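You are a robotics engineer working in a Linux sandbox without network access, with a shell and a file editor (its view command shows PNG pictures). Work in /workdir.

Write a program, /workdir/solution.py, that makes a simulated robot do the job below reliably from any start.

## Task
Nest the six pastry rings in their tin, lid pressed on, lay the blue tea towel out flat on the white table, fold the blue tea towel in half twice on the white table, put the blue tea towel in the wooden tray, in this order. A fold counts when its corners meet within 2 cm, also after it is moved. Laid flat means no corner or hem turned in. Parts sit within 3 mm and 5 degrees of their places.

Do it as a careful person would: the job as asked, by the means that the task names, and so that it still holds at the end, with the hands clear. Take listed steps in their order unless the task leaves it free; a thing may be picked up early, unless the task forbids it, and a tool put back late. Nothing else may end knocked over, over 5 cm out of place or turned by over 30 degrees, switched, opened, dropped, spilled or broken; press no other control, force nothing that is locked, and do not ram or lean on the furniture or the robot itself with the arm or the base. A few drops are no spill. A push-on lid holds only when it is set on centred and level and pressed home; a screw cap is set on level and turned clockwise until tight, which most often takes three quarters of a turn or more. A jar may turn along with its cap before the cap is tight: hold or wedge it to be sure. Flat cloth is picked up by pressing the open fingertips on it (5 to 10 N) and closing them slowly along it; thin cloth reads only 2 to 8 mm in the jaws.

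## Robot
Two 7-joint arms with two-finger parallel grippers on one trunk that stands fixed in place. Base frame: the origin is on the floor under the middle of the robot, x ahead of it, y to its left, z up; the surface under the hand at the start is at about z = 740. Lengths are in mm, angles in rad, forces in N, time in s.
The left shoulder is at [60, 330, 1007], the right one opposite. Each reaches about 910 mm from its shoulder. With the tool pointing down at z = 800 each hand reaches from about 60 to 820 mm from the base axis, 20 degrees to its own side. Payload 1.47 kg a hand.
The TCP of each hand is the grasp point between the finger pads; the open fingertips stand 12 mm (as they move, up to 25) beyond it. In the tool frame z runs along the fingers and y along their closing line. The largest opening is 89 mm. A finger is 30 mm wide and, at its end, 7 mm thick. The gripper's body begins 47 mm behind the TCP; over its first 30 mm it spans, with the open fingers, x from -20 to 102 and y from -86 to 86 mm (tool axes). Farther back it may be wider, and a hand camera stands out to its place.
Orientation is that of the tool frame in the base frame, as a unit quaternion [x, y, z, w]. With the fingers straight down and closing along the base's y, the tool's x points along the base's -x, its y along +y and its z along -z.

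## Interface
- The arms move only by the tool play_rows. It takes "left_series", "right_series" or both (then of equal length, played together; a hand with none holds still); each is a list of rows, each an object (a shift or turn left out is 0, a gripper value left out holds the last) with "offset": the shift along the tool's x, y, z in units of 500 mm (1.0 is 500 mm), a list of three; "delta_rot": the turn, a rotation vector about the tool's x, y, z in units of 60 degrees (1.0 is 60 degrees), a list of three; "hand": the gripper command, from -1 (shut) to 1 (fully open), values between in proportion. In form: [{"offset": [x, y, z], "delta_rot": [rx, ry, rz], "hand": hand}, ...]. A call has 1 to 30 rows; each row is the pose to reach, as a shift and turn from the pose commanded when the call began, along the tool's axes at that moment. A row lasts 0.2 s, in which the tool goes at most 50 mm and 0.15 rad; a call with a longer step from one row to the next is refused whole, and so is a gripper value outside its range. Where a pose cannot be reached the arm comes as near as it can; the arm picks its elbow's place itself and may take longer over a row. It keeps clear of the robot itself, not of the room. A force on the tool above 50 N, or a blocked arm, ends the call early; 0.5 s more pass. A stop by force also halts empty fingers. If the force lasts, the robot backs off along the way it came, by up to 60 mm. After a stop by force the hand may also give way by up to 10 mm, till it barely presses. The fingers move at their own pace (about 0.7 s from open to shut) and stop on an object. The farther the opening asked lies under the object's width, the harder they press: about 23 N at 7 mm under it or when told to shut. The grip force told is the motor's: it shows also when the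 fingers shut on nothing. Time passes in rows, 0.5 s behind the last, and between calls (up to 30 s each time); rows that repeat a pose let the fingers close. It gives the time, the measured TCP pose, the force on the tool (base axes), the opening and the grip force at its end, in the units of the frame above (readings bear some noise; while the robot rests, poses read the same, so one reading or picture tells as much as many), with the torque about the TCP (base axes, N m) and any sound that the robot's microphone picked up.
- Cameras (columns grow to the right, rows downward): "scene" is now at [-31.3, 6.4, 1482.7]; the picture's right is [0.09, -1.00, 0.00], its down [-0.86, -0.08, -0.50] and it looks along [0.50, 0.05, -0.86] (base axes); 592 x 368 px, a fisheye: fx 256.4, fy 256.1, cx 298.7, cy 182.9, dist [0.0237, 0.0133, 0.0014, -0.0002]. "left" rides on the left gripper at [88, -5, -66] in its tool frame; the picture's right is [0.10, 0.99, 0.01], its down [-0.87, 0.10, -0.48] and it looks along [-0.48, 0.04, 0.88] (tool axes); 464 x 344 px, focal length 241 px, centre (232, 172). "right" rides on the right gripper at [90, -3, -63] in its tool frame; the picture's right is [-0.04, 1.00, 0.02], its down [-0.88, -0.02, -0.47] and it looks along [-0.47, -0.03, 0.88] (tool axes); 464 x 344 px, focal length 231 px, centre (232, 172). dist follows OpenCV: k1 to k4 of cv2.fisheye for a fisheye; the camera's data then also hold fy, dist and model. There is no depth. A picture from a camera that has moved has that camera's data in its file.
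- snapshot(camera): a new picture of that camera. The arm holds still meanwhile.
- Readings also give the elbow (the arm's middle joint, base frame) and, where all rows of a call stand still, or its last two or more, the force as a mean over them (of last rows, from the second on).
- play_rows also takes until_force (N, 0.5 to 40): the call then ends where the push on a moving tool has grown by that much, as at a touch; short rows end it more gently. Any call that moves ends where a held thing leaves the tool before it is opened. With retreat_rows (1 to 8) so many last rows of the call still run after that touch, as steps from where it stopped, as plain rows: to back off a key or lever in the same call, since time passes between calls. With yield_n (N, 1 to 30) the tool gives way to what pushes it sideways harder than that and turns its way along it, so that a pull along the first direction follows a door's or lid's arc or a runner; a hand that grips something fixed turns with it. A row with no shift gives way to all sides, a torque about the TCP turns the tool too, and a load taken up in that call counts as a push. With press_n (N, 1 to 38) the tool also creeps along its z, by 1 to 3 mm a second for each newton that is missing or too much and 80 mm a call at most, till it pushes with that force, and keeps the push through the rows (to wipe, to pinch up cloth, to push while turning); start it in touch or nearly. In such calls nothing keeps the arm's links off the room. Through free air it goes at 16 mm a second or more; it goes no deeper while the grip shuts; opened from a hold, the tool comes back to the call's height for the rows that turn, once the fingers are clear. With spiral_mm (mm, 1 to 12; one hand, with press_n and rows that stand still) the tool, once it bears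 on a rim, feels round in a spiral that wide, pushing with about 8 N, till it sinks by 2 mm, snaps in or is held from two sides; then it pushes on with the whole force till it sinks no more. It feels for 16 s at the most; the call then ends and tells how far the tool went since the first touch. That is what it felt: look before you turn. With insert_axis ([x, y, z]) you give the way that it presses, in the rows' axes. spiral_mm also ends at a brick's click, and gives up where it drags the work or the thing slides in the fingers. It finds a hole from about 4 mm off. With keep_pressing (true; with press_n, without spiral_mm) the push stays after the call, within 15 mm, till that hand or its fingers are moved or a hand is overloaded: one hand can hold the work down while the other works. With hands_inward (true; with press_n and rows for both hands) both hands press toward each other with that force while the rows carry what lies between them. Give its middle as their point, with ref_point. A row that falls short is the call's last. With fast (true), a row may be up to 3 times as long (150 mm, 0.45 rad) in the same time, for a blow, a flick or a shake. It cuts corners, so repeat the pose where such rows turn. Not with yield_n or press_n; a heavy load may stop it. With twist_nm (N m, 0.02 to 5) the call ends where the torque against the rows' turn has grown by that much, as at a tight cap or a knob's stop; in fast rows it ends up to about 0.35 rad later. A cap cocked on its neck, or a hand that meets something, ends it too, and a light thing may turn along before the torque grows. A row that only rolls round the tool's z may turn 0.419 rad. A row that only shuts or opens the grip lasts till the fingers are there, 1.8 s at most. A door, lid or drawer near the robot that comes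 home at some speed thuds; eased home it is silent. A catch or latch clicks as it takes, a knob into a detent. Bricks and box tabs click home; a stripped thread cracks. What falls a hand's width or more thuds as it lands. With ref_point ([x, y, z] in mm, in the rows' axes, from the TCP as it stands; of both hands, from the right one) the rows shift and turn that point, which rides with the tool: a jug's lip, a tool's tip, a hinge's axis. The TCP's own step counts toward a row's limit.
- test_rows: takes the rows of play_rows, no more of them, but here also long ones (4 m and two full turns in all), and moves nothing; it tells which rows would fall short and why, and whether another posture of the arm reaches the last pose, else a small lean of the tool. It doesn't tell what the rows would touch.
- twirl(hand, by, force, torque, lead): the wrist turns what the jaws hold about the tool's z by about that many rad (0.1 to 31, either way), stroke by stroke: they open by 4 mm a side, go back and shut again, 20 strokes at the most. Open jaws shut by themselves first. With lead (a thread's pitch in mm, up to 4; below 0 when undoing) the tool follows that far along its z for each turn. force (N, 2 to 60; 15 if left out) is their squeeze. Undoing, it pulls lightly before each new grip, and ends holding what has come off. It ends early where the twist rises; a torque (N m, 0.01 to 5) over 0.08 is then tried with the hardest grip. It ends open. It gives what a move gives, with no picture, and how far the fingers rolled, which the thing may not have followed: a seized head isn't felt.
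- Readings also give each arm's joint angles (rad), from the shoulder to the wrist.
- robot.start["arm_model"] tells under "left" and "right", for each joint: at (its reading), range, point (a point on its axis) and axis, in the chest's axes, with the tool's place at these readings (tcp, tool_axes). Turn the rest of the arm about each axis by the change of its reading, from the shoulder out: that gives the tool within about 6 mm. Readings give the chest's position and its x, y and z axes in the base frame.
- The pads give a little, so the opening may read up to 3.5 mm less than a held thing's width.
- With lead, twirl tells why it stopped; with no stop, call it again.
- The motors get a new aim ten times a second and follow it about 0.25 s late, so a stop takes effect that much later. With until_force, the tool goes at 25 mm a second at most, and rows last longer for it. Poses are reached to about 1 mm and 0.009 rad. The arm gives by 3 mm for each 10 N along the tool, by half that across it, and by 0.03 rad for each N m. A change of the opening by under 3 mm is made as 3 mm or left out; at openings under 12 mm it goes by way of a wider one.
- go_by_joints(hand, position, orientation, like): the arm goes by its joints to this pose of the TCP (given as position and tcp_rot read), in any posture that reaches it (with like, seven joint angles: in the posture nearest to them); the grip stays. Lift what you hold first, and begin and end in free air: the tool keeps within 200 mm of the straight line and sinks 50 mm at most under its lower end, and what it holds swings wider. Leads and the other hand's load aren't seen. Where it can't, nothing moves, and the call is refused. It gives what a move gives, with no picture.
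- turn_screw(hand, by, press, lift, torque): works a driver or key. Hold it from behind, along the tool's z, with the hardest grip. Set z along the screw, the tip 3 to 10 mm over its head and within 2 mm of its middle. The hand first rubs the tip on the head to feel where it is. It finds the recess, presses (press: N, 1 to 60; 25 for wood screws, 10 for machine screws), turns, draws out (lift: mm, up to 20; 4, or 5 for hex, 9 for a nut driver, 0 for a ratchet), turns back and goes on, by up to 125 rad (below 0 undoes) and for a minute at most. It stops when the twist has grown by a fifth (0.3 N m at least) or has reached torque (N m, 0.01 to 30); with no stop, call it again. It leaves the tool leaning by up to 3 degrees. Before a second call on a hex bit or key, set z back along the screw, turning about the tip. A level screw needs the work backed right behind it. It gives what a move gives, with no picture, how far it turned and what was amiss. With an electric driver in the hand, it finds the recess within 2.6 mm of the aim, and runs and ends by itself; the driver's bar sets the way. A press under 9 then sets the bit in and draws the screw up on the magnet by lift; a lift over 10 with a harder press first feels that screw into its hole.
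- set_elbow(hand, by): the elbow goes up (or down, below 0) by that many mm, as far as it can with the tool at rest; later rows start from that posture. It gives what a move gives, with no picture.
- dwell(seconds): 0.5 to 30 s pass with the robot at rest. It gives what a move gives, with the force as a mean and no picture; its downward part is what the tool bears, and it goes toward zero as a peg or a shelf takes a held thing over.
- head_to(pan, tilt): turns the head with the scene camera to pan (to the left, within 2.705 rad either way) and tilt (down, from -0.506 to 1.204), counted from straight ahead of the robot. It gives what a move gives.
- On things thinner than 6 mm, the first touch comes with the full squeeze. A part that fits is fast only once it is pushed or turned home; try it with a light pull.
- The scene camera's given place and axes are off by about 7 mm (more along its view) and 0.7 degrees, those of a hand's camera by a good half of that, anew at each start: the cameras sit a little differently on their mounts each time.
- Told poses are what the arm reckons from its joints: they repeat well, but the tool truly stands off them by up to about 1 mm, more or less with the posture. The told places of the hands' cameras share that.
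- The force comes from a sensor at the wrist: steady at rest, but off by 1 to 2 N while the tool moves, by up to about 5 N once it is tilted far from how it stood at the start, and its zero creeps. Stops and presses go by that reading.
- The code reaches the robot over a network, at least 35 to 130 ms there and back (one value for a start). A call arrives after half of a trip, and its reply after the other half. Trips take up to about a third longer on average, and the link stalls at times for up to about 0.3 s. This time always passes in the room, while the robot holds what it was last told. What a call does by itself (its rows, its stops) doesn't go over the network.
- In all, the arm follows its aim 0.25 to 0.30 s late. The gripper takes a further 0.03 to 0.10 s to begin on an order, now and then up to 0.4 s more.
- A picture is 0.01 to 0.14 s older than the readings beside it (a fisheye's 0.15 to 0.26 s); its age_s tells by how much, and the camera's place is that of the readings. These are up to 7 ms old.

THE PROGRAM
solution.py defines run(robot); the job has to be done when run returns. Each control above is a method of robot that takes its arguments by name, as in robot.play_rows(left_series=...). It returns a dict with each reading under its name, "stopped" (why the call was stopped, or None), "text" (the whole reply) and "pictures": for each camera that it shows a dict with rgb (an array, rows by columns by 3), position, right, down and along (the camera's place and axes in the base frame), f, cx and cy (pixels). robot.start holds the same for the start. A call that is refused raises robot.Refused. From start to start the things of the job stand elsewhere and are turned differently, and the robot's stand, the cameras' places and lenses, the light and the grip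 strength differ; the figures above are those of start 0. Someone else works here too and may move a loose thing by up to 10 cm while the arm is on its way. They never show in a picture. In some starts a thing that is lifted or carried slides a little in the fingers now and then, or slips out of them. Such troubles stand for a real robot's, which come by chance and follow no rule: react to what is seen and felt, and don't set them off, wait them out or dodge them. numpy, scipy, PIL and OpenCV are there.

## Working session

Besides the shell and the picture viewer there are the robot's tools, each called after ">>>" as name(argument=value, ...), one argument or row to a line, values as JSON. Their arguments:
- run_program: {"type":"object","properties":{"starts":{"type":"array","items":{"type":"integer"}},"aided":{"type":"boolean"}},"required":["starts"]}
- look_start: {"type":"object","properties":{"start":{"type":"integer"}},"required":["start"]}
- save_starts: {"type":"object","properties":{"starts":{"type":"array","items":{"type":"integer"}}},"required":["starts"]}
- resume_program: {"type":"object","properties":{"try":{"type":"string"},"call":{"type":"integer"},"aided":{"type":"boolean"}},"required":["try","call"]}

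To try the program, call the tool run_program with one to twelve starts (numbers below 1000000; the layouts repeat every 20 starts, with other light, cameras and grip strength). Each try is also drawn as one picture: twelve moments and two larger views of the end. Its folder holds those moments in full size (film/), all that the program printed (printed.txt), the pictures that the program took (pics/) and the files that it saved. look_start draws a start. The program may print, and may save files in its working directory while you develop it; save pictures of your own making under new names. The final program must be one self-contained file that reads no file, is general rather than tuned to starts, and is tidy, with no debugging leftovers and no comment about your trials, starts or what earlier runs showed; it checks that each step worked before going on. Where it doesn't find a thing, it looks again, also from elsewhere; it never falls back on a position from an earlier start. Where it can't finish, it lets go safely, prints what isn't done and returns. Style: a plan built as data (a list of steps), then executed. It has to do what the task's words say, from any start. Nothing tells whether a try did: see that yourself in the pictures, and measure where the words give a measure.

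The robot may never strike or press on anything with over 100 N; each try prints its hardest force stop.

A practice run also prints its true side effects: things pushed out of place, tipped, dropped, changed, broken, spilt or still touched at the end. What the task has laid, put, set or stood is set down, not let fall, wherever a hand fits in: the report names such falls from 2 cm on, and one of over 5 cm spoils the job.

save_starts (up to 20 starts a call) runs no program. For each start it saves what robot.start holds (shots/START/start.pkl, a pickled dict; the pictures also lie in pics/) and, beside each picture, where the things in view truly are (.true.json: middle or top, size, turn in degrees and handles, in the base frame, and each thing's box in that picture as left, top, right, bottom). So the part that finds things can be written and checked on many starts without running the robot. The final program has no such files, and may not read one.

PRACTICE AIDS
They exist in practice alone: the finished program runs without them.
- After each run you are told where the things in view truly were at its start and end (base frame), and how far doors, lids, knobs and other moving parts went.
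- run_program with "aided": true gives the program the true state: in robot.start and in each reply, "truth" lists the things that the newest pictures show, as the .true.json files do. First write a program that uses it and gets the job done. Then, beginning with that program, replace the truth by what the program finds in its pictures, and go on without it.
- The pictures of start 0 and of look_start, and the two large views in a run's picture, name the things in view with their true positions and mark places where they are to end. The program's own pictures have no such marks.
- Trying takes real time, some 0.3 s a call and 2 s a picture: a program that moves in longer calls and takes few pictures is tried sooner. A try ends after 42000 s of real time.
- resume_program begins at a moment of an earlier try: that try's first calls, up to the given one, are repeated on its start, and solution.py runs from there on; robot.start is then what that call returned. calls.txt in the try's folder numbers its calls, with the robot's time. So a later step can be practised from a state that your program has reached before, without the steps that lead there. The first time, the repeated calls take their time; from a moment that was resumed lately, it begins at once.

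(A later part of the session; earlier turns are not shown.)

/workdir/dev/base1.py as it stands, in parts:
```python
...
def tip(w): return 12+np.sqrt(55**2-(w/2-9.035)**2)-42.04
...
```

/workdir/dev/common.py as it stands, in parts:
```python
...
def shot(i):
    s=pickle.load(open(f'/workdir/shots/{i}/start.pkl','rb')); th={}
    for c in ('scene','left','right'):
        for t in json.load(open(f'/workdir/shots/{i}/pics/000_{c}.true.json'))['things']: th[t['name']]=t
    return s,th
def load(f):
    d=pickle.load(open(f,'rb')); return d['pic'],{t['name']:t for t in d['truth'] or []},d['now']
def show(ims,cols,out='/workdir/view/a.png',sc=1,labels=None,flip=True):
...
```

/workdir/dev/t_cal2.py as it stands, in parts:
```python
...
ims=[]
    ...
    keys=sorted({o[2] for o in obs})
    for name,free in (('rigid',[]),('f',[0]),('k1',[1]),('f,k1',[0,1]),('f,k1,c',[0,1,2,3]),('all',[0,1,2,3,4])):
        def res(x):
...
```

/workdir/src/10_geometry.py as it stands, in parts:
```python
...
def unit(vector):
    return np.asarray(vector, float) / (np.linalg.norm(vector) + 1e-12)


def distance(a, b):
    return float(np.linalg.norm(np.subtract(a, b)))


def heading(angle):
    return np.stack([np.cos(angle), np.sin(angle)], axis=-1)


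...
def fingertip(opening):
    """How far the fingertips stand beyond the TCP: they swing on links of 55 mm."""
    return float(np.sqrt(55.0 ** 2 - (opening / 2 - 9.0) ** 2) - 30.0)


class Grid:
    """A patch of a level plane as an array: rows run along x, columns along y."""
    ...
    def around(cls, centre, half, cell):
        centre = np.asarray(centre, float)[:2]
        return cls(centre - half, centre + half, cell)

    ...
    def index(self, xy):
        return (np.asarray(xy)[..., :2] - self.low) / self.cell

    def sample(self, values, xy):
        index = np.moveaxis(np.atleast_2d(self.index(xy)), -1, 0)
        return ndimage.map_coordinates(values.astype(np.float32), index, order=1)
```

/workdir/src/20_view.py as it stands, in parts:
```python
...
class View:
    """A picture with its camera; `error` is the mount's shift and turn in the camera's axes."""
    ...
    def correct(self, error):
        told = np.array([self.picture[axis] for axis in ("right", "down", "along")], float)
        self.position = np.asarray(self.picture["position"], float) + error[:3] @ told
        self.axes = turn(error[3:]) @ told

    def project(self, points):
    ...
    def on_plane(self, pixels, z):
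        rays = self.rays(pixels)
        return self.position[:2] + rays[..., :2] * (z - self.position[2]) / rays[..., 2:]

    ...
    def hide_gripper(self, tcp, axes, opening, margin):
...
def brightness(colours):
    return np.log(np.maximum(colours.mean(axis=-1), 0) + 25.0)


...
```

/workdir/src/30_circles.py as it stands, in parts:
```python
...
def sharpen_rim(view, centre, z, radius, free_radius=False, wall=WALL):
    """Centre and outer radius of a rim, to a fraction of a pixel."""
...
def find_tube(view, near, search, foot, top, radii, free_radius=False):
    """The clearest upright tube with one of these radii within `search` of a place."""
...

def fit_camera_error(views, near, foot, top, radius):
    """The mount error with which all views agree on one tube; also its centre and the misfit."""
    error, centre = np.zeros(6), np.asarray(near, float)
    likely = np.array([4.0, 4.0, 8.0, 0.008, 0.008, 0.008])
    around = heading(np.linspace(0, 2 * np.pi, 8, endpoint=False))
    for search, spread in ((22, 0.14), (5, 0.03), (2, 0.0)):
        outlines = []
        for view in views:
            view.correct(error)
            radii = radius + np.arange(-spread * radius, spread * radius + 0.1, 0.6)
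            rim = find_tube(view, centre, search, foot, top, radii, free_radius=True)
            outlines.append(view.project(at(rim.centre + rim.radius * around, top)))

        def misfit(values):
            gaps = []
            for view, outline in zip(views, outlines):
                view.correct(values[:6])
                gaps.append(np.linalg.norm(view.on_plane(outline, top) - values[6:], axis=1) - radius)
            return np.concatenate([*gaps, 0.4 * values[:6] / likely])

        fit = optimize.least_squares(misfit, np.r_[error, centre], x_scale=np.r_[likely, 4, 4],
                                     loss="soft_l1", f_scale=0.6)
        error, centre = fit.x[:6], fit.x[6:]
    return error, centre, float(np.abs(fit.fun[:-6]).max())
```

```bash
cd /workdir; python3 - <<'E'
src=open('/workdir/dev/t_cal2.py').read().replace("(('rigid',[]),('f',[0]),('k1',[1]),('f,k1',[0,1]),('f,k1,c',[0,1,2,3]),('all',[0,1,2,3,4]))","(('rigid',[]),)")
src+='''
    E=abs(e).reshape(-1,8).max(1)
    print([(o[5],round(float(x),1)) for o,x in zip(obs,E)], obs[0][0].picture['age_s'])
    for j in np.argsort(-E)[:5]:
        v,px,k,r,z,tag=obs[j]; g=Grid.around(k[1],40,0.25); im=np.ascontiguousarray(v.sample(at(g.xy,z))[0]*1.4)
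        for p in v.on_plane(px,z): cv2.circle(im,tuple(g.index(p)[::-1].round().astype(int).tolist()),2,(255,0,0),-1)
        cv2.circle(im,(160,160),int(r*4),(0,255,0),1); ims.append(im)
show(ims,5)
'''
exec(src)
E
```

```text
0 18 rigid [-0.089  3.661 -6.703] [ 0.981 -5.168 -1.849] [ 0.  0.  0. -0. -0.] rms 1.14 p95 2.97
[('survey', 2.6), ('survey', 3.0), ('survey', 4.1), ('survey', 2.6), ('survey', 2.4), ('survey', 1.8), ('survey', 2.2), ('survey', 3.5), ('survey', 2.5), ('survey', 2.2), ('survey', 3.6), ('cal', 2.2), ('hover', 0.4), ('low', 1.6), ('hover', 0.5), ('hover', 0.5), ('hover', 0.2), ('hover', 0.7)] 0.038
11 30 rigid [-2.397 -0.333  2.338] [-3.007  2.949 -2.886] [-0.  0.  0. -0.  0.] rms 0.66 p95 1.90
[('survey', 1.8), ('survey', 2.2), ('survey', 1.0), ('survey', 1.1), ('survey', 1.2), ('survey', 2.3), ('survey', 1.8), ('survey', 1.1), ('survey', 0.7), ('survey', 0.5), ('survey', 2.2), ('survey', 2.0), ('survey', 1.9), ('survey', 1.9), ('cal', 0.3), ('cal', 2.3), ('hover', 0.3), ('low', 0.3), ('hover', 1.0), ('hover', 0.1), ('hover', 0.2), ('low', 0.4), ('placed', 0.2), ('hover', 0.3), ('placed', 0.5), ('hover', 0.6), ('placed', 0.2), ('hover', 0.7), ('hover', 0.2), ('low', 0.2)] 0.05
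17 24 rigid [ 0.221  1.    -9.641] [-7.937 -2.838 -2.515] [ 0.  0. -0. -0. -0.] rms 0.64 p95 1.51
[('survey', 0.4), ('survey', 2.0), ('survey', 0.3), ('survey', 1.5), ('survey', 1.5), ('survey', 0.9), ('survey', 0.8), ('survey', 1.3), ('survey', 0.7), ('survey', 1.5), ('survey', 1.4), ('survey', 2.4), ('survey', 0.4), ('survey', 0.7), ('hover', 0.4), ('low', 1.2), ('hover', 0.5), ('low', 1.0), ('hover', 0.4), ('low', 1.5), ('hover', 1.7), ('hover', 0.2), ('hover', 0.2), ('hover', 0.2)] 0.028
```

View /workdir/view/a.png

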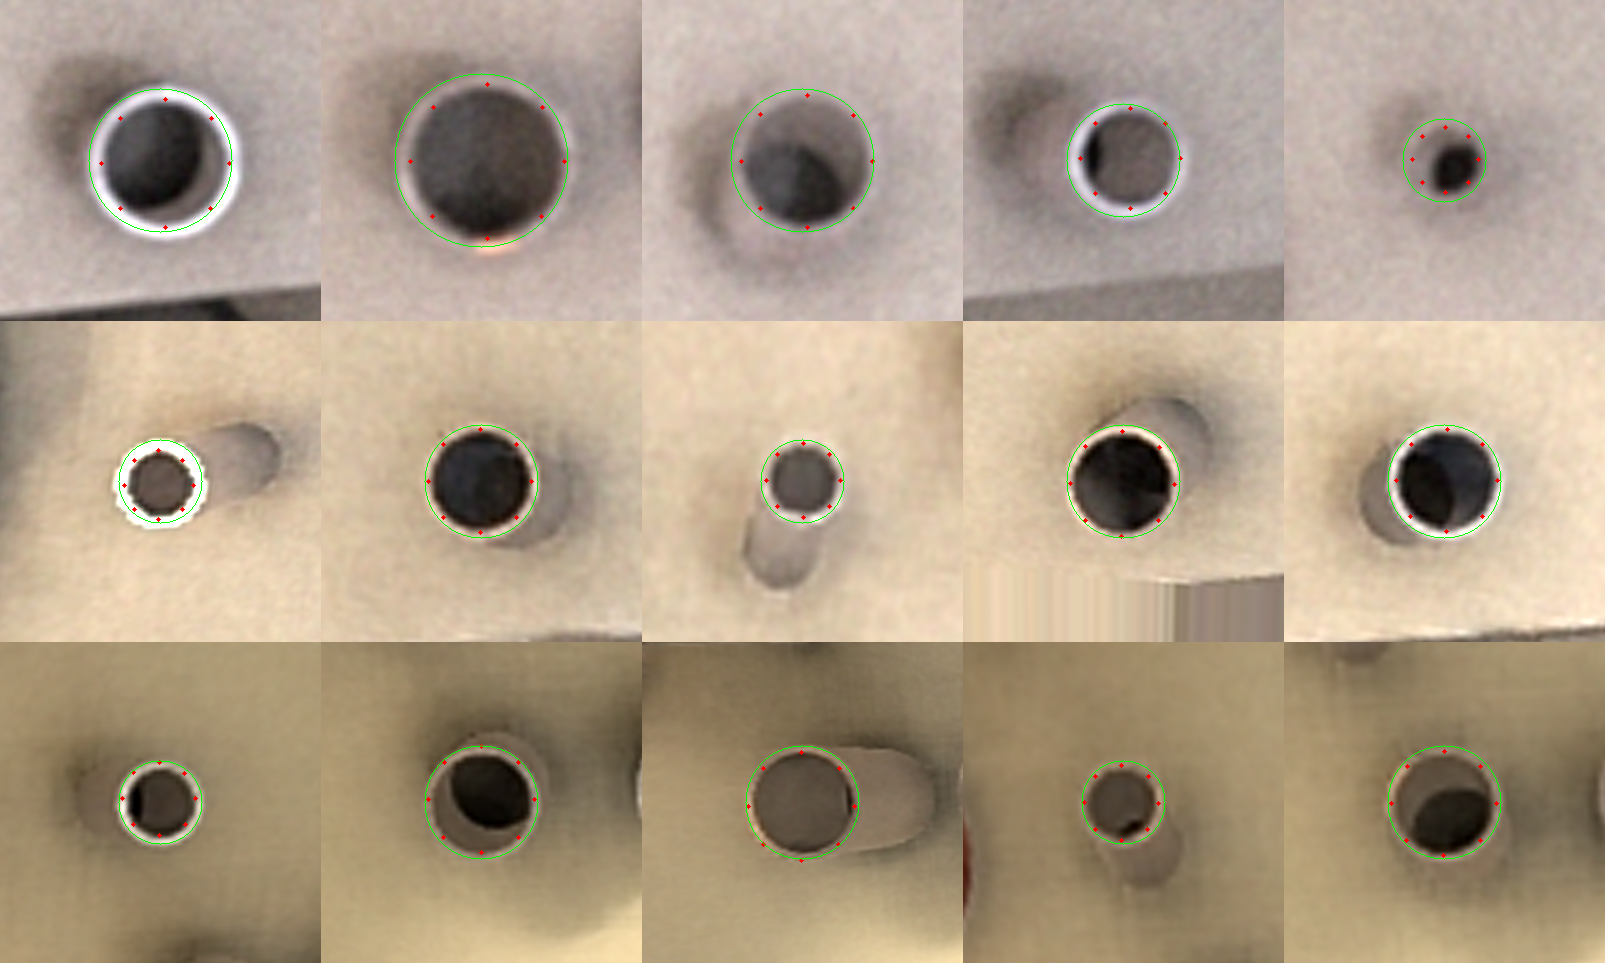

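```bash
cd /workdir; python3 - <<'E'
exec(open('/workdir/dev/common.py').read())
ims=[]
for s,err in ((11,[-2.4,-0.33,2.3,-.003,.003,-.003]),(17,[0.2,1,-9.6,-.008,-.003,-.0025])):
    p,T,n=load(sorted(glob.glob(f'runs/003_start{s}/snap*cal.pkl'))[0]); v=View(p,np.array(err)); tcp=np.array(n['left_position']); R=Rotation.from_quat(n['left_tcp_rot']).as_matrix()
    im=cv2.resize(255*(v.rgb/160)**0.5,None,fx=3.5,fy=3.5,interpolation=cv2.INTER_CUBIC)
    for sd in (1,-1):
        for x in (-15,15):
            for y in (44.5,51.5):
                for z in (12,-10,-30):
                    q=(v.project(tcp+R@[x,sd*y,z])+0.5)*3.5-0.5; cv2.circle(im,tuple(q.round().astype(int).tolist()),3,(255,0,0) if y<45 else (0,0,255),-1)
    ims.append(im[660:])
show(ims,1,flip=False)
E
```

```text
(no output)
```

View /workdir/view/a.png

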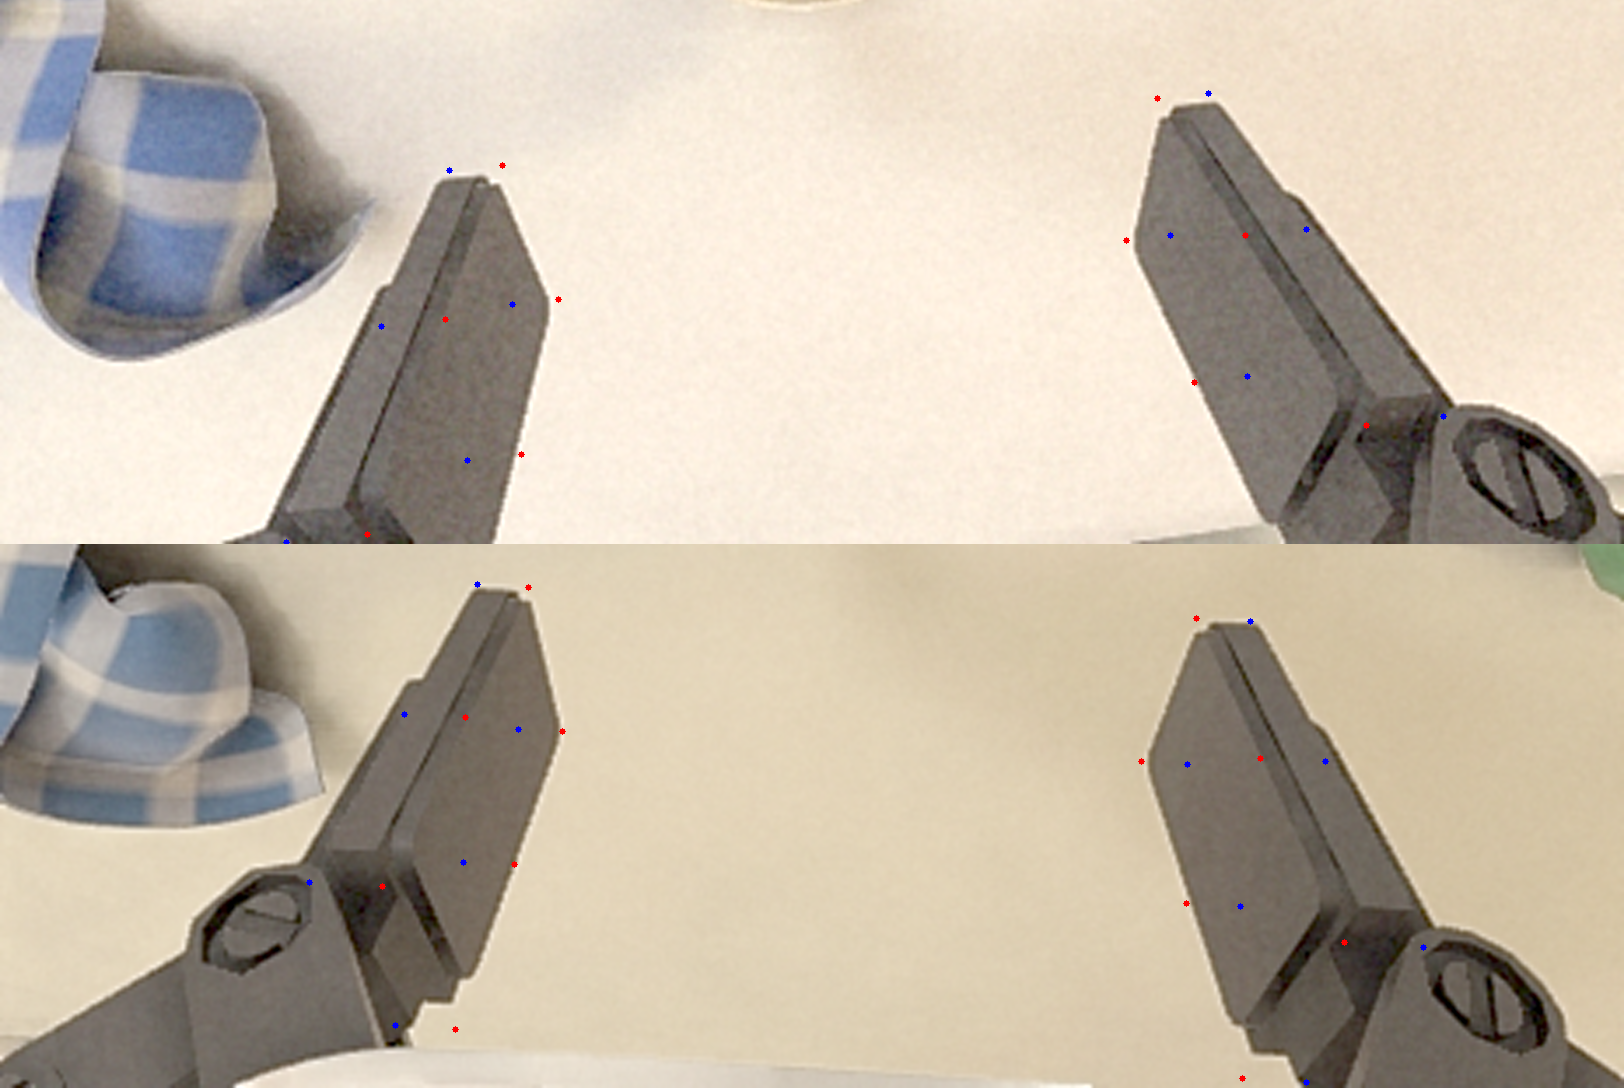

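```bash
cd /workdir; python3 - <<'E'
s=open('src/30_circles.py').read()
s=s[:s.index('def fit_camera_error')]
open('src/30_circles.py','w').write(s)
E
cat > src/25_mount.py <<'E'
# ---------------------------------------------------------------- how the hand cameras sit

# A finger's outline as its camera sees it: two ends of each edge and the way out of the finger,
# in tool axes, counted from the middle of the pad's tip.
FINGER_OUTLINE = (
    ((14.5, 3.0, -0.5), (14.5, 6.0, -0.5), (1, 0, 1)),
    ((10.0, 0.3, -0.5), (-10.0, 0.3, -0.5), (0, -1, 1)),
    ((-14.5, 0.3, -5.0), (-14.5, 0.3, -30.0), (-1, -1, 0)),
    ((15.0, 7.5, -3.0), (15.0, 7.5, -11.0), (1, 1, 0)),
    ((15.0, 9.0, -20.0), (15.0, 9.0, -36.0), (1, 1, 0)),
)
MOUNT_SPREAD = np.array([2.5, 2.5, 7.0, 0.005, 0.005, 0.005])


def finger_outline(opening):
    """Points on both fingers' outlines, and for each a point along the edge and one outside."""
    triples = []
    for side in (1, -1):
        for start, end, outward in FINGER_OUTLINE:
            along = unit(np.subtract(end, start))
            for point in np.linspace(start, end, 8) + [0, opening / 2, fingertip(opening)]:
                triples.append(np.array([point, point + along, point + outward]) * [1, side, 1])
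    return np.array(triples)


def outline_in_picture(view, outline):
    pixels, along, outside = np.moveaxis(view.project(outline), 1, 0)
    normals = (along - pixels)[:, ::-1] * [1, -1]
    normals /= np.linalg.norm(normals, axis=1, keepdims=True)
    return pixels, normals * np.sign(((outside - pixels) * normals).sum(axis=1, keepdims=True))


def fit_mount(view, tcp, axes, opening):
    """The mount error that lays the fingers' known outline on the picture, and the share that fits."""
    outline = tcp + finger_outline(opening) @ axes.T
    grey = view.rgb.mean(axis=-1)

    def read(image, pixels):
        return ndimage.map_coordinates(image, [pixels[..., 1], pixels[..., 0]], order=1, cval=np.nan)

    def contrast(error):
        view.correct(error)
        pixels, normals = outline_in_picture(view, outline)
        return np.nansum(np.tanh(2 * (read(light, pixels + 2.5 * normals) - read(light, pixels - 2.5 * normals))))

    light = ndimage.gaussian_filter(brightness(view.rgb), 1.5)
    shifts = np.mgrid[-10:11:1.5, -10:11:1.5, -21:22:3.5].reshape(3, -1).T
    error = max((np.r_[shift, 0, 0, 0] for shift in shifts), key=contrast)
    for reach in (4.0, 3.0, 3.0):
        view.correct(error)
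        pixels, normals = outline_in_picture(view, outline)
        steps = np.linspace(-reach, reach, 41)
        rise = np.gradient(read(grey, pixels[:, None] + normals[:, None] * steps[:, None]), axis=1)
        seen = np.isfinite(rise).all(axis=1)
        weight = np.maximum(np.nan_to_num(rise), 0) ** 2 + 1e-9
        edges = pixels + normals * ((weight @ steps) / weight.sum(axis=1))[:, None]

        def misfit(values):
            view.correct(values)
            gaps = ((view.project(outline[:, 0]) - edges) * normals).sum(axis=1)
            return np.r_[gaps[seen], 0.5 * values / MOUNT_SPREAD]

        fit = optimize.least_squares(misfit, error, x_scale=MOUNT_SPREAD, loss="soft_l1", f_scale=0.7)
        error = fit.x
    return error, float(np.mean(np.abs(fit.fun[:-6]) < 0.8))


E
cat > dev/t_mount.py <<'E'
exec(open('/workdir/dev/common.py').read())
np.set_printoptions(precision=2,suppress=True,linewidth=200)
data=[]
for i in range(20):
    s,th=shot(i)
    for h in HANDS: data.append((View(s['pictures'][h]),np.array(s[h+'_position']),Rotation.from_quat(s[h+'_tcp_rot']).as_matrix(),s[h+'_gripper_width']))
obs=[];t=time.time()
for v,tcp,R,w in data:
    err,ok=fit_mount(v,tcp,R,w); v.correct(err)
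    px,nr=outline_in_picture(v,tcp+finger_outline(w)@R.T); st=np.linspace(-3.5,3.5,41); q=px[:,None]+nr[:,None]*st[:,None]
    rise=np.gradient(ndimage.map_coordinates(v.rgb.mean(-1),[q[...,1],q[...,0]],order=1,cval=np.nan),axis=1); seen=np.isfinite(rise).all(1)&(np.nansum(rise,1)>25); wt=np.maximum(np.nan_to_num(rise),0)**2+1e-9
    obs.append((err,px+nr*((wt@st)/wt.sum(1))[:,None],nr,seen,ok))
print((time.time()-t)/40,[round(o[4],2) for o in obs])
E=np.array([o[0] for o in obs]); print(E.mean(0)*[1,1,1,1e3,1e3,1e3],E.std(0)*[1,1,1,1e3,1e3,1e3])
F0=FINGER_OUTLINE
def setp(x):
    global FINGER_OUTLINE
    FINGER_OUTLINE=[(np.array(a)+d,np.array(b)+d,c) for (a,b,c),d in zip(F0,x.reshape(5,3))]
def res(x):
    setp(x[:15]); out=[x[:15]*0.7]; fo=finger_outline(88.9)
    for k,((v,tcp,R,w),(err,ed,nr,seen,ok)) in enumerate(zip(data,obs)):
        e=x[15+6*k:21+6*k]; v.correct(e*MOUNT_SPREAD)
        out+= [((v.project(tcp+fo[:,0]@R.T)-ed)*nr).sum(1)*seen,0.5*e]
    return np.concatenate(out)
sp=np.zeros((15+86*40,15+240)); sp[:,:15]=1
for k in range(40): sp[15+86*k:15+86*k+86,15+6*k:21+6*k]=1
fit=optimize.least_squares(res,np.r_[np.zeros(15),(E/MOUNT_SPREAD).ravel()],jac_sparsity=sp,loss='soft_l1',f_scale=0.7)
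setp(fit.x[:15]); 
for a in FINGER_OUTLINE: print(a)
E=fit.x[15:].reshape(-1,6)*MOUNT_SPREAD; print(E.mean(0)*[1,1,1,1e3,1e3,1e3],E.std(0)*[1,1,1,1e3,1e3,1e3],abs(E).max(0)); print(np.median(abs(fit.fun[15:].reshape(40,86)[:,:80]),1))
E
python3 dev/t_mount.py
```

```text
0.21558278203010559 [0.97, 0.96, 0.96, 1.0, 1.0, 0.97, 1.0, 0.96, 0.95, 0.96, 0.92, 0.99, 1.0, 0.93, 0.94, 0.95, 0.95, 0.93, 0.97, 1.0, 0.96, 0.9, 1.0, 0.93, 1.0, 0.97, 0.95, 0.96, 0.96, 0.97, 1.0, 0.96, 0.96, 1.0, 0.88, 0.96, 0.96, 0.95, 0.95, 1.0]
[-0.36 -0.22 -0.04 11.71 -2.    0.48] [ 2.    2.24  5.83 10.37 10.28  4.35]
(array([15.61,  2.97, -0.47]), array([15.61,  5.97, -0.47]), (1, 0, 1))
(array([10.19,  0.02,  0.12]), array([-9.81,  0.02,  0.12]), (0, -1, 1))
(array([-14.16,  -0.02,  -5.21]), array([-14.16,  -0.02, -30.21]), (-1, -1, 0))
(array([15.94,  6.96, -3.36]), array([ 15.94,   6.96, -11.36]), (1, 1, 0))
(array([  8.07,  13.76, -19.46]), array([  8.07,  13.76, -35.46]), (1, 1, 0))
[-0.27  0.43  0.38 -1.01 -1.23  0.3 ] [2.22 2.5  5.62 2.85 3.22 3.92] [ 4.6   6.55 12.33  0.01  0.01  0.01]
[0.14 0.08 0.08 0.07 0.09 0.11 0.11 0.11 0.07 0.08 0.07 0.11 0.09 0.11 0.1  0.13 0.1  0.1  0.07 0.09 0.07 0.09 0.11 0.14 0.09 0.07 0.12 0.08 0.06 0.05 0.09 0.09 0.07 0.09 0.17 0.06 0.09 0.06 0.12
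 0.07]
```

```bash
cd /workdir; python3 - <<'E'
s=open('src/25_mount.py').read()
a=s.index('    ((14.5, 3.0'); b=s.index(')\nMOUNT_SPREAD')
s=s[:a]+'''    ((15.6, 3.0, -0.5), (15.6, 6.0, -0.5), (1, 0, 1)),
    ((10.0, 0.0, 0.1), (-10.0, 0.0, 0.1), (0, -1, 1)),
    ((-14.15, 0.0, -5.0), (-14.15, 0.0, -30.0), (-1, -1, 0)),
    ((15.9, 7.0, -3.0), (15.9, 7.0, -11.0), (1, 1, 0)),
    ((8.1, 13.75, -20.0), (8.1, 13.75, -35.0), (1, 1, 0)),
'''+s[b:]
open('src/25_mount.py','w').write(s)
E
cat > dev/t_cal.py <<'E'
exec(open('/workdir/dev/common.py').read())
np.set_printoptions(precision=1,suppress=True,linewidth=200)
def mk(f,err=None):
    p,T,n=load(f); v=View(p,err); n['R']=Rotation.from_quat(n['left_tcp_rot']).as_matrix(); v.hide_gripper(np.array(n['left_position']),n['R'],n['left_gripper_width'],1); return v,T,n
for s in (0,11,17):
    for f in sorted(glob.glob(f'runs/003_start{s}/snap*cal.pkl'))[:2]:
        v,T,n=mk(f); err,ok=fit_mount(v,np.array(n['left_position']),n['R'],88.9); print(s,err*[1,1,1,1e3,1e3,1e3],ok)
    Z=T['ring tin']['foot_top_z'][0]
    for f in sorted(glob.glob(f'runs/003_start{s}/snap*left*.pkl')):
        tag=f.split('_')[-1][:-4]
        if tag not in ('hover','low','neartin','placed','cal'): continue
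        v,T,n=mk(f,err); tcp=np.array(n['left_position']); R=n['R'][:2,:2]
        if tag in ('hover','low'):
            nm=min([k for k in T if 'pastry' in k],key=lambda k:distance(T[k]['centre'][:2],tcp[:2])); cc=np.array(T[nm]['centre'][:2])
            r=find_tube(v,cc+[4,4],20,Z,Z+30,RING_RADII); r2=sharpen_rim(v,r.centre,Z+30,r.radius,True)
        else:
            nm='ring tin'; cc=np.array(T[nm]['centre'][:2]); r=find_tube(v,cc+[4,4],20,Z+4,Z+38,[35]); r2=sharpen_rim(v,r.centre,Z+38,r.radius,True)
        print('  ',tag,nm[:7],(r.centre-cc)@R,round(r.score,2),(r2[0]-cc)@R,round(r2[1]-r.radius,1),end='\n' if tag in('cal','placed') else ' |')
E
python3 dev/t_cal.py
```

```text
0 [ 0.2  3.5 -5.  -2.9 -5.1 -3.4] 1.0
0 [ 0.1  3.4 -4.8 -0.4 -6.  -1.3] 1.0
   cal ring ti [ 2.1 -0.1] 0.93 [ 2.1 -0.1] 0.1
   cal ring ti [-0.  -0.6] 1.02 [ 1.  -1.7] -1.4
   cal ring ti [ 2.3 -0.4] 0.98 [ 1.7 -0.3] -2.0
   cal ring ti [ 3.  -1.2] 0.91 [ 2.3 -1.3] -0.3
   hover largest [0.3 0.2] 0.71 [0.3 0.9] -0.5 |   low largest [0.5 0.3] 0.72 [0.2 0.6] -0.3 |   neartin ring ti [1.4 0.2] 1.02 [1.4 0.1] -0.1 |   placed ring ti [1.4 0.3] 0.99 [1.5 0.2] -0.0
   hover large p [ 0.8 -0.1] 0.92 [0.7 0. ] -0.4 |   low large p [1.1 1.7] 0.88 [0.7 1.7] -0.6 |   neartin ring ti [ 3.  -0.8] 0.7 [ 3.1 -0.7] -0.1 |   placed ring ti [-1. -0.] 0.94 [-0.2  0.5] -2.2
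   hover medium  [0.1 0.1] 1.2 [0.9 0.2] -0.5 |   low medium  [1.6 0.4] 1.11 [1.6 0.3] -0.4 |   neartin ring ti [-2.2 -1.8] 0.75 [ 0.  -1.2] -2.1 |   placed ring ti [-0.4 -1.9] 1.01 [ 0.3 -1.6] -2.2
   hover small p [0.  0.1] 1.05 [-0.   0.1] 0.1 |   low small p [ 1.3 -0.4] 0.93 [ 1.1 -0.3] -0.4 |   neartin ring ti [1.4 0.5] 0.82 [ 2.6 -0.4] -1.5 |   placed ring ti [1.4 1. ] 1.06 [1.4 0.9] -0.1
   hover very sm [ 0.1 -0.5] 0.91 [-0.  -0.4] -0.3 |   low very sm [ 0.4 -0.4] 0.88 [ 0.3 -0.4] -0.3 |   neartin ring ti [1.7 0.8] 0.85 [2.7 0.9] -0.9 |   placed ring ti [1.4 0.7] 1.05 [1.4 0.6] -0.1
   hover smalles [ 0.6 -0.1] 0.78 [ 0.5 -0.3] -0.6 |   low smalles [-0.   1.7] 0.78 [0.9 0.9] -1.1 |   neartin ring ti [ 1.  -1.4] 0.95 [ 1.  -1.4] -0.1 |   placed ring ti [1.6 0.7] 1.05 [ 2.2 -0.2] -0.9
11 [-2.4 -0.9  4.2 -4.3  2.6 -0.6] 1.0
11 [-2.4 -1.1  4.1 -4.3  3.2 -0.3] 1.0
   cal ring ti [3.4 0.8] 0.87 [3.3 0.4] 0.4
   cal ring ti [2.1 0.2] 0.9 [0.4 0.4] -1.3
   cal ring ti [ 3.  -1.8] 0.76 [ 2.2 -0.6] -1.3
   cal ring ti [ 2.5 -0. ] 0.7 [0.2 1.2] -2.3
   hover largest [ 0.7 -0.1] 0.98 [1.3 0.2] -0.4 |   low largest [0.8 0.1] 0.91 [1.6 0.2] -0.5 |   neartin ring ti [ 2.7 -2.2] 0.59 [ 2.6 -2.5] 0.2 |   placed ring ti [2.2 0.8] 0.8 [0.6 0.4] -1.5
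   hover large p [0.6 0.3] 0.9 [0.7 0.3] -0.4 |   low large p [-0.3  1.3] 0.9 [0.2 1.6] -0.5 |   neartin ring ti [ 3.5 -1.1] 0.76 [ 3.6 -0.7] -0.2 |   placed ring ti [2.  1.5] 0.81 [ 1.1 -0.6] -2.3
   hover medium  [0.3 0.1] 1.1 [0.4 0. ] -0.3 |   low medium  [0.6 0. ] 0.98 [0.7 0.1] -0.4 |   neartin ring ti [3.8 0.4] 0.66 [4.5 0.2] -0.7 |   placed ring ti [ 2.3 -0.7] 0.86 [ 2.5 -0.2] -0.3
   hover small p [0.7 0. ] 0.95 [0.7 0. ] -0.3 |   low small p [ 1.3 -0.2] 0.73 [ 1.3 -0.3] -0.4 |   neartin ring ti [3.8 0.9] 0.67 [4.2 0.3] -0.5 |   placed ring ti [2.8 0.9] 0.92 [2.8 0.7] -0.2
   hover very sm [ 0.9 -0.7] 0.83 [ 1.1 -0.8] -0.4 |   low very sm [ 1.3 -0.4] 0.76 [ 1.3 -0.5] -0.4 |   neartin ring ti [10.1  3.2] 0.41 [12.4  2.5] -2.1 |   placed ring ti [ 2.4 -0.8] 0.94 [ 2.4 -0.6] -0.3
   hover smalles [ 1.2 -0. ] 0.76 [ 1.2 -0.1] -0.3 |   low smalles [ 1.7 -0. ] 0.57 [ 1.8 -0.1] -0.3 |   neartin ring ti [ 2.  -0.8] 0.78 [ 2.  -0.6] -0.3 |   placed ring ti [2.3 0.8] 0.94 [2.3 0.6] -0.2
17 [-0.1  0.7 -8.9 -9.1 -3.7 -3.6] 1.0
17 [ 0.2  0.5 -8.6 -6.3 -3.2 -3.1] 1.0
   cal ring ti [2.3 1. ] 0.99 [2.  1.2] -0.0
   cal ring ti [ 1.6 -0.1] 1.03 [ 1.6 -0.2] 0.1
   cal ring ti [ 1.1 -1. ] 0.91 [ 1.1 -1. ] -0.1
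   cal ring ti [ 1.4 -0. ] 0.93 [1.  0.1] -0.3
   hover medium  [ 0.4 -0.6] 1.09 [ 0.5 -0.7] -0.3 |   low medium  [ 0.5 -0.5] 1.1 [ 0.6 -0.5] -0.3 |   neartin ring ti [1.7 1.2] 0.86 [1.7 1.2] 0.0 |   placed ring ti [ 1.7 -0.3] 0.99 [ 1.6 -0.5] 0.0
   hover large p [0.6 0.8] 1.14 [0.9 0.6] -0.3 |   low large p [0.9 0.2] 1.15 [1.1 0.2] -0.3 |   neartin ring ti [ 1.4 -0.4] 0.72 [ 1.2 -0.5] -0.0 |   placed ring ti [2.  1.1] 0.96 [2.  1.1] 0.0
   hover medium  [ 0.1 -0.2] 1.17 [ 0.2 -0.1] -0.3 |   low medium  [ 1.2 -0.2] 1.11 [ 1.4 -0.3] -0.4 |   neartin ring ti [3.2 0.3] 0.73 [ 3.9 -0. ] -0.6 |   placed ring ti [ 2.1 -0.4] 0.95 [ 2.1 -0.3] -0.1
   hover small p [-0.1 -0.1] 0.96 [-0.  -0.1] -0.2 |   low small p [ 0.7 -0.1] 0.98 [ 0.7 -0.1] -0.3 |   neartin ring ti [-1.3 -2.2] 0.79 [-1.1 -1.9] -0.3 |   placed ring ti [1.4 1.5] 1.02 [-0.1 -0.3] -2.1
   hover very sm [-0.4  1.6] 0.97 [-0.5  1.6] -0.2 |   low very sm [-0.   1.5] 0.91 [-0.5  1. ] -0.4 |   neartin ring ti [ 1.8 -1. ] 0.89 [ 1.8 -1. ] -0.1 |   placed ring ti [ 1.8 -0.9] 1.07 [ 1.8 -0.9] 0.0
   hover smalles [ 0. -0.] 0.88 [-0.  0.] -0.3 |   low smalles [0.3 0.1] 0.96 [0.4 0.1] -0.2 |   neartin ring ti [ 1.1 -0.6] 0.93 [ 1.2 -0.5] -0.1 |   placed ring ti [ 1.9 -0.4] 1.04 [ 1.8 -0.5] -0.1
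```

```bash
cd /workdir; python3 - <<'E'
src=open('/workdir/dev/t_cal.py').read(); exec(src[:src.index('for s in')])
ims=[]
for s in (11,17):
    fs=sorted(glob.glob(f'runs/003_start{s}/snap*cal.pkl'))
    v,T,n=mk(fs[0]); err,ok=fit_mount(v,np.array(n['left_position']),n['R'],88.9)
    for f in [fs[3],sorted(glob.glob(f'runs/003_start{s}/snap*overtin.pkl'))[4 if s==11 else 0],sorted(glob.glob(f'runs/003_start{s}/snap*placed.pkl'))[-1]]:
        v,T,n=mk(f,err); c=T['ring tin']['centre']; g=Grid.around(c,50,0.16); im=np.ascontiguousarray(v.sample(at(g.xy,c[2]+19))[0]*1.5)
        for p in c[:2]+35*heading(np.arange(24)*np.pi/12): cv2.circle(im,tuple(g.index(p)[::-1].round().astype(int).tolist()),2,(0,0,255),-1)
        ims.append(im)
show(ims,3)
E
```

```text
(no output)
```

View /workdir/view/a.png

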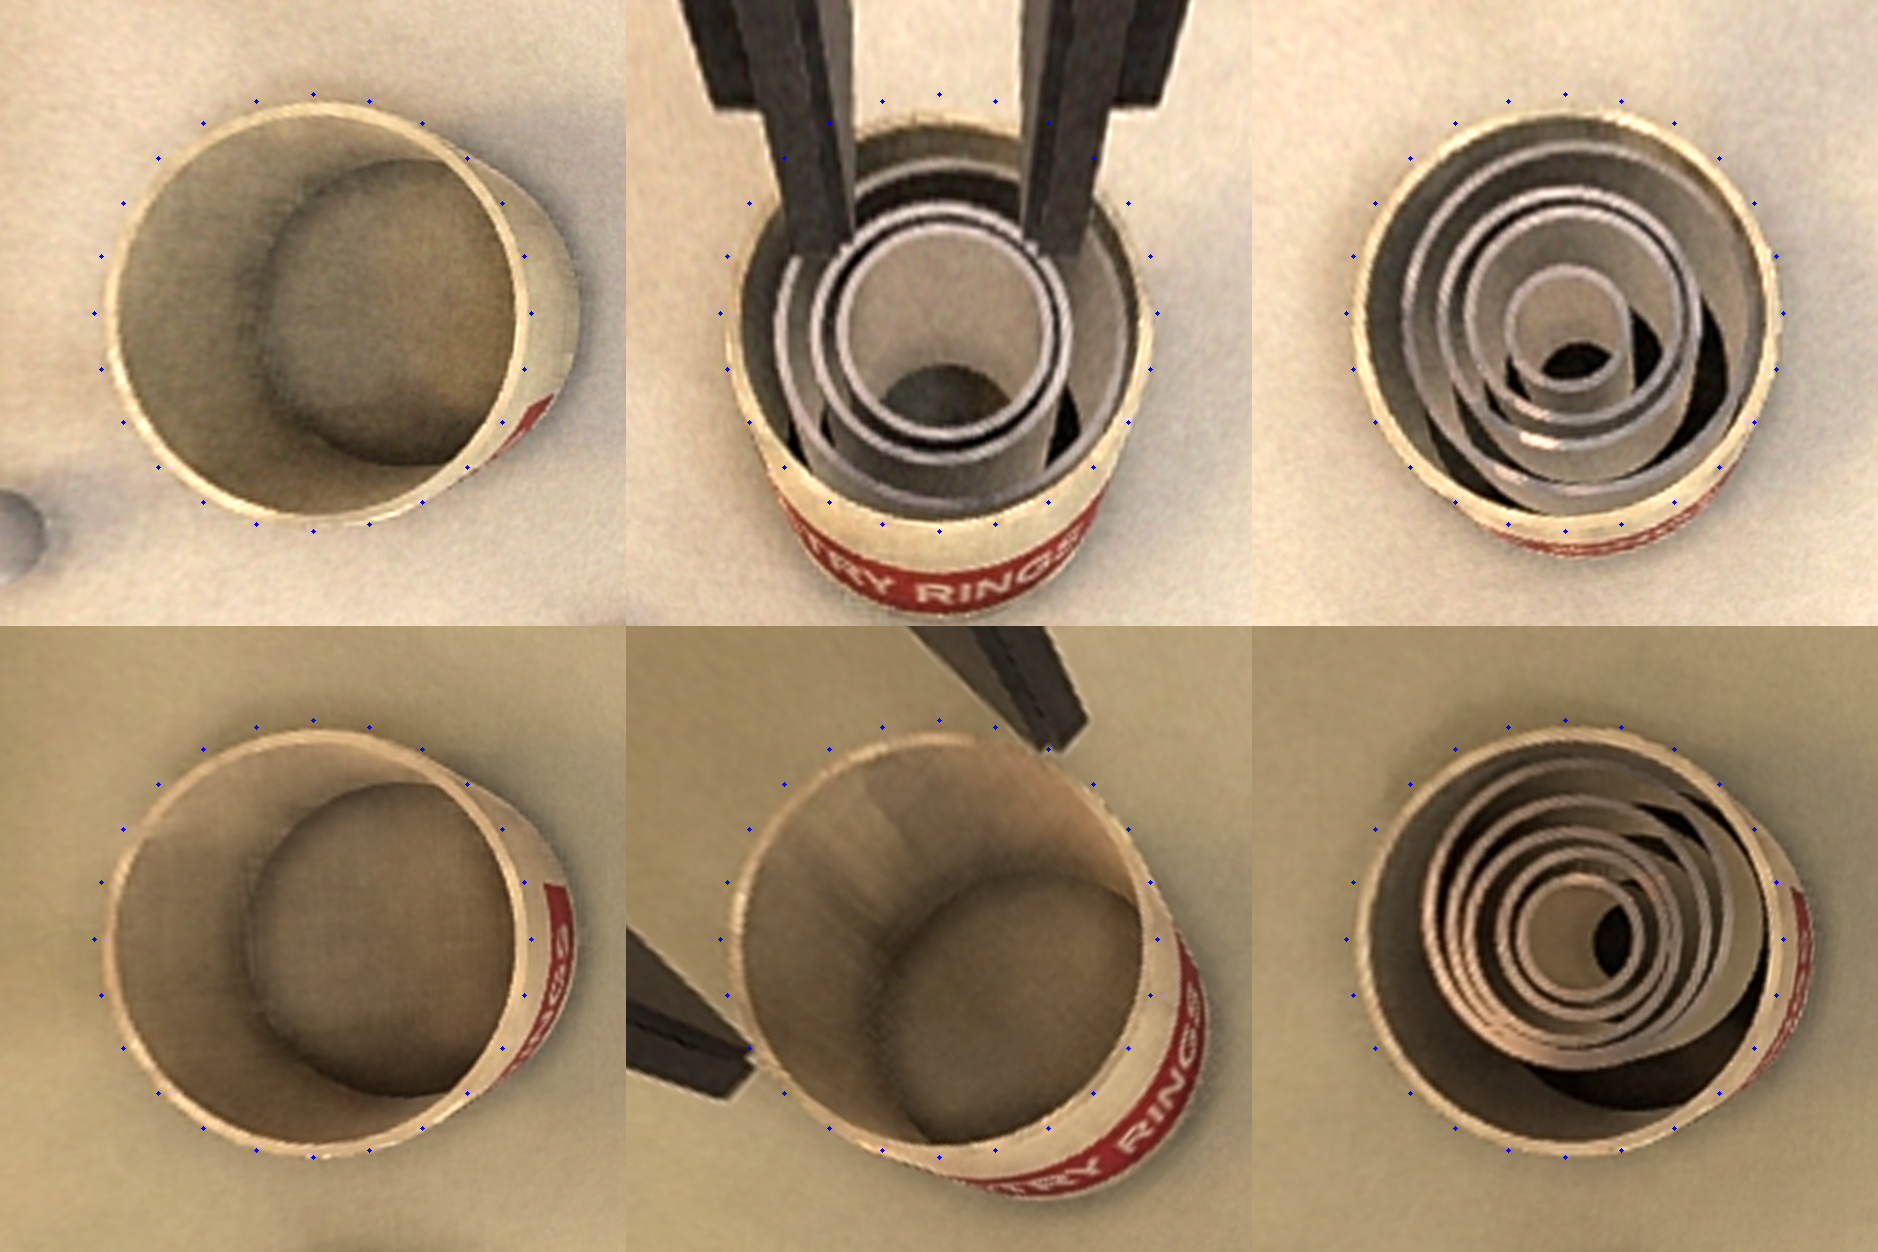

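```bash
cd /workdir; python3 - <<'E'
src=open('/workdir/dev/t_cal.py').read(); exec(src[:src.index('for s in')])
np.set_printoptions(precision=2)
def edgefit(v,c,z,r,sign):
    d=heading(np.linspace(0,2*np.pi,90,endpoint=False)); c=np.array(c,float)
    for it,w in enumerate((2.5,1.2)):
        off=np.linspace(-4,4,81); col,seen=v.sample(at(c+d[:,None]*(r+off)[None,:,None],z))
        sl=sign*ndimage.gaussian_filter(col.mean(-1),(1,2),order=(0,1),mode=('wrap','nearest')); sl[:,abs(off)>w]=0
        k=sl.argmax(1); ok=seen.all(1)&(sl.max(1)>0.3*np.median(sl.max(1)))
        x=optimize.least_squares(lambda x:(d@x[:2]+x[2]-off[k])[ok],[0,0,0],loss='cauchy',f_scale=0.3).x; c=c+x[:2]; r+=x[2]
    return c,r
A={'tin':[],'ring':[]}
for s in (0,11,17):
    v,T,n=mk(sorted(glob.glob(f'runs/003_start{s}/snap*cal.pkl'))[0]); err,ok=fit_mount(v,np.array(n['left_position']),n['R'],88.9); Z=T['ring tin']['foot_top_z'][0]
    for f in sorted(glob.glob(f'runs/003_start{s}/snap*left*.pkl')):
        tag=f.split('_')[-1][:-4]
        if tag not in ('hover','low','placed','cal','lidhover'): continue
        v,T,n=mk(f,err); tcp=np.array(n['left_position']); R=n['R'][:2,:2]
        if tag in ('hover','low'):
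            nm=min([k for k in T if 'pastry' in k],key=lambda k:distance(T[k]['centre'][:2],tcp[:2])); cc=np.array(T[nm]['centre'][:2]); r0=RING_RADII[RING_NAMES.index(nm[:-12])]; z=Z+30; key='ring'
        else: cc=np.array(T['ring tin']['centre'][:2]); r0=34; z=Z+37; key='tin'
        c,r=edgefit(v,cc,z,r0-1.8,1); c2,r2=edgefit(v,c,z,r0,-1); tan=(v.position[:2]-cc)@R/(v.position[2]-z)
        A[key].append([s,*tan,*((c-cc)@R),r-r0,*((c2-cc)@R),r2-r0])
print(np.array(A['tin']))
a=np.array(A['ring'])
for s in (0,11,17):
  for m in (a[:,1]<0.6,a[:,1]>0.6): m=m&(a[:,0]==s); print(a[m].mean(0),a[m].std(0)[3:])
E
```

```text
[[ 0.    0.43 -0.03  0.32 -0.66 -1.86  0.98 -0.73  0.69]
 [ 0.    0.32 -0.02  1.7  -0.4  -1.96  1.91 -0.25  0.54]
 [ 0.    0.43 -0.03  1.14  0.65 -1.96  1.09  0.67  0.3 ]
 [ 0.    0.5  -0.04  1.23 -0.39 -1.83  1.39 -0.31  0.28]
 [ 0.    0.37 -0.04  0.18 -0.49 -1.79  0.86 -0.55  0.75]
 [ 0.    0.37 -0.03  0.38 -0.66 -1.86  0.94 -0.78  0.72]
 [ 0.    0.36 -0.04  1.   -0.59 -1.9   1.33 -0.42  0.63]
 [ 0.    0.36 -0.03  0.11  0.14 -1.82  0.6   0.07  0.73]
 [ 0.    0.36 -0.03  0.02  0.07 -1.83  0.55 -0.04  0.79]
 [ 0.    0.36 -0.03  0.27 -0.12 -1.87  0.88 -0.19  0.69]
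 [ 0.    1.54 -0.09  0.57 -0.4  -2.26  0.21 -0.41  1.24]
 [11.    0.5  -0.01  0.58  0.39 -1.73  1.16  0.35  0.45]
 [11.    0.36 -0.01 -0.07  0.59 -1.74  0.02  0.49  0.16]
 [11.    0.5  -0.01 -0.47 -0.18 -1.72 -0.34 -0.25  0.13]
 [11.    0.58 -0.01 -0.02  0.32 -1.79  0.04  0.33  0.14]
 [11.    0.41 -0.01 -0.14  0.39 -1.82  0.06  0.56  0.14]
 [11.    0.41 -0.01  0.11  0.43 -1.81  0.59  0.52  0.35]
 [11.    0.41 -0.01  0.34  0.18 -1.8   1.16  0.18  0.51]
 [11.    0.41 -0.02  0.71  0.1  -1.82  1.33  0.05  0.41]
 [11.    0.41 -0.01  0.32 -0.03 -1.77  1.13 -0.03  0.51]
 [11.    0.41 -0.01  0.2   0.02 -1.75  1.07 -0.01  0.58]
 [11.    1.35 -0.42  1.04 -0.18 -2.26  1.12  0.48  0.27]
 [17.    0.46 -0.02  0.71  0.19 -1.67  1.3   0.18  0.52]
 [17.    0.35 -0.02  0.17  0.47 -1.69  0.66  0.57  0.53]
 [17.    0.47 -0.03 -0.43 -0.35 -1.66 -0.38 -0.41  0.28]
 [17.    0.53 -0.02 -0.19  0.79 -1.65 -0.03  0.82  0.33]
 [17.    0.4  -0.03  0.27  0.23 -1.61  0.76  0.22  0.61]
 [17.    0.39 -0.02  0.48  0.26 -1.62  1.11  0.27  0.68]
 [17.    0.4  -0.02  0.49  0.38 -1.76  1.08  0.33  0.51]
 [17.    0.4  -0.02 -0.09  0.68 -1.67  0.32  0.73  0.51]
 [17.    0.4  -0.03  0.41 -0.06 -1.61  1.11 -0.18  0.68]
 [17.    0.39 -0.03  0.34  0.34 -1.68  0.55  0.33  0.39]
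 [17.    1.25  0.04  0.52  0.06 -1.76  0.33  0.14  0.22]]
[ 0.    0.34  0.15  1.06 -0.   -2.02  1.56 -0.14  0.39] [0.3  0.5  0.07 0.51 0.71 0.59]
[ 0.    0.78 -0.04  1.53 -0.25 -2.05  1.69 -0.29  0.09] [0.45 0.23 0.13 0.52 0.3  0.25]
[11.    0.51 -0.01  0.64 -0.09 -1.65  0.81 -0.26  0.04] [0.64 0.5  0.39 0.5  0.46 0.51]
[11.    0.9  -0.02  1.14 -0.13 -2.01  0.89 -0.1  -0.45] [0.33 0.2  0.13 0.72 0.33 0.34]
[17.    0.51 -0.13  0.5  -0.21 -1.02  0.45 -0.14  0.32] [0.47 0.46 0.59 0.4  0.37 0.55]
[17.    0.83 -0.03  0.75 -0.43 -1.51  0.77 -0.18 -0.02] [0.23 0.36 0.39 0.26 0.19 0.43]
```

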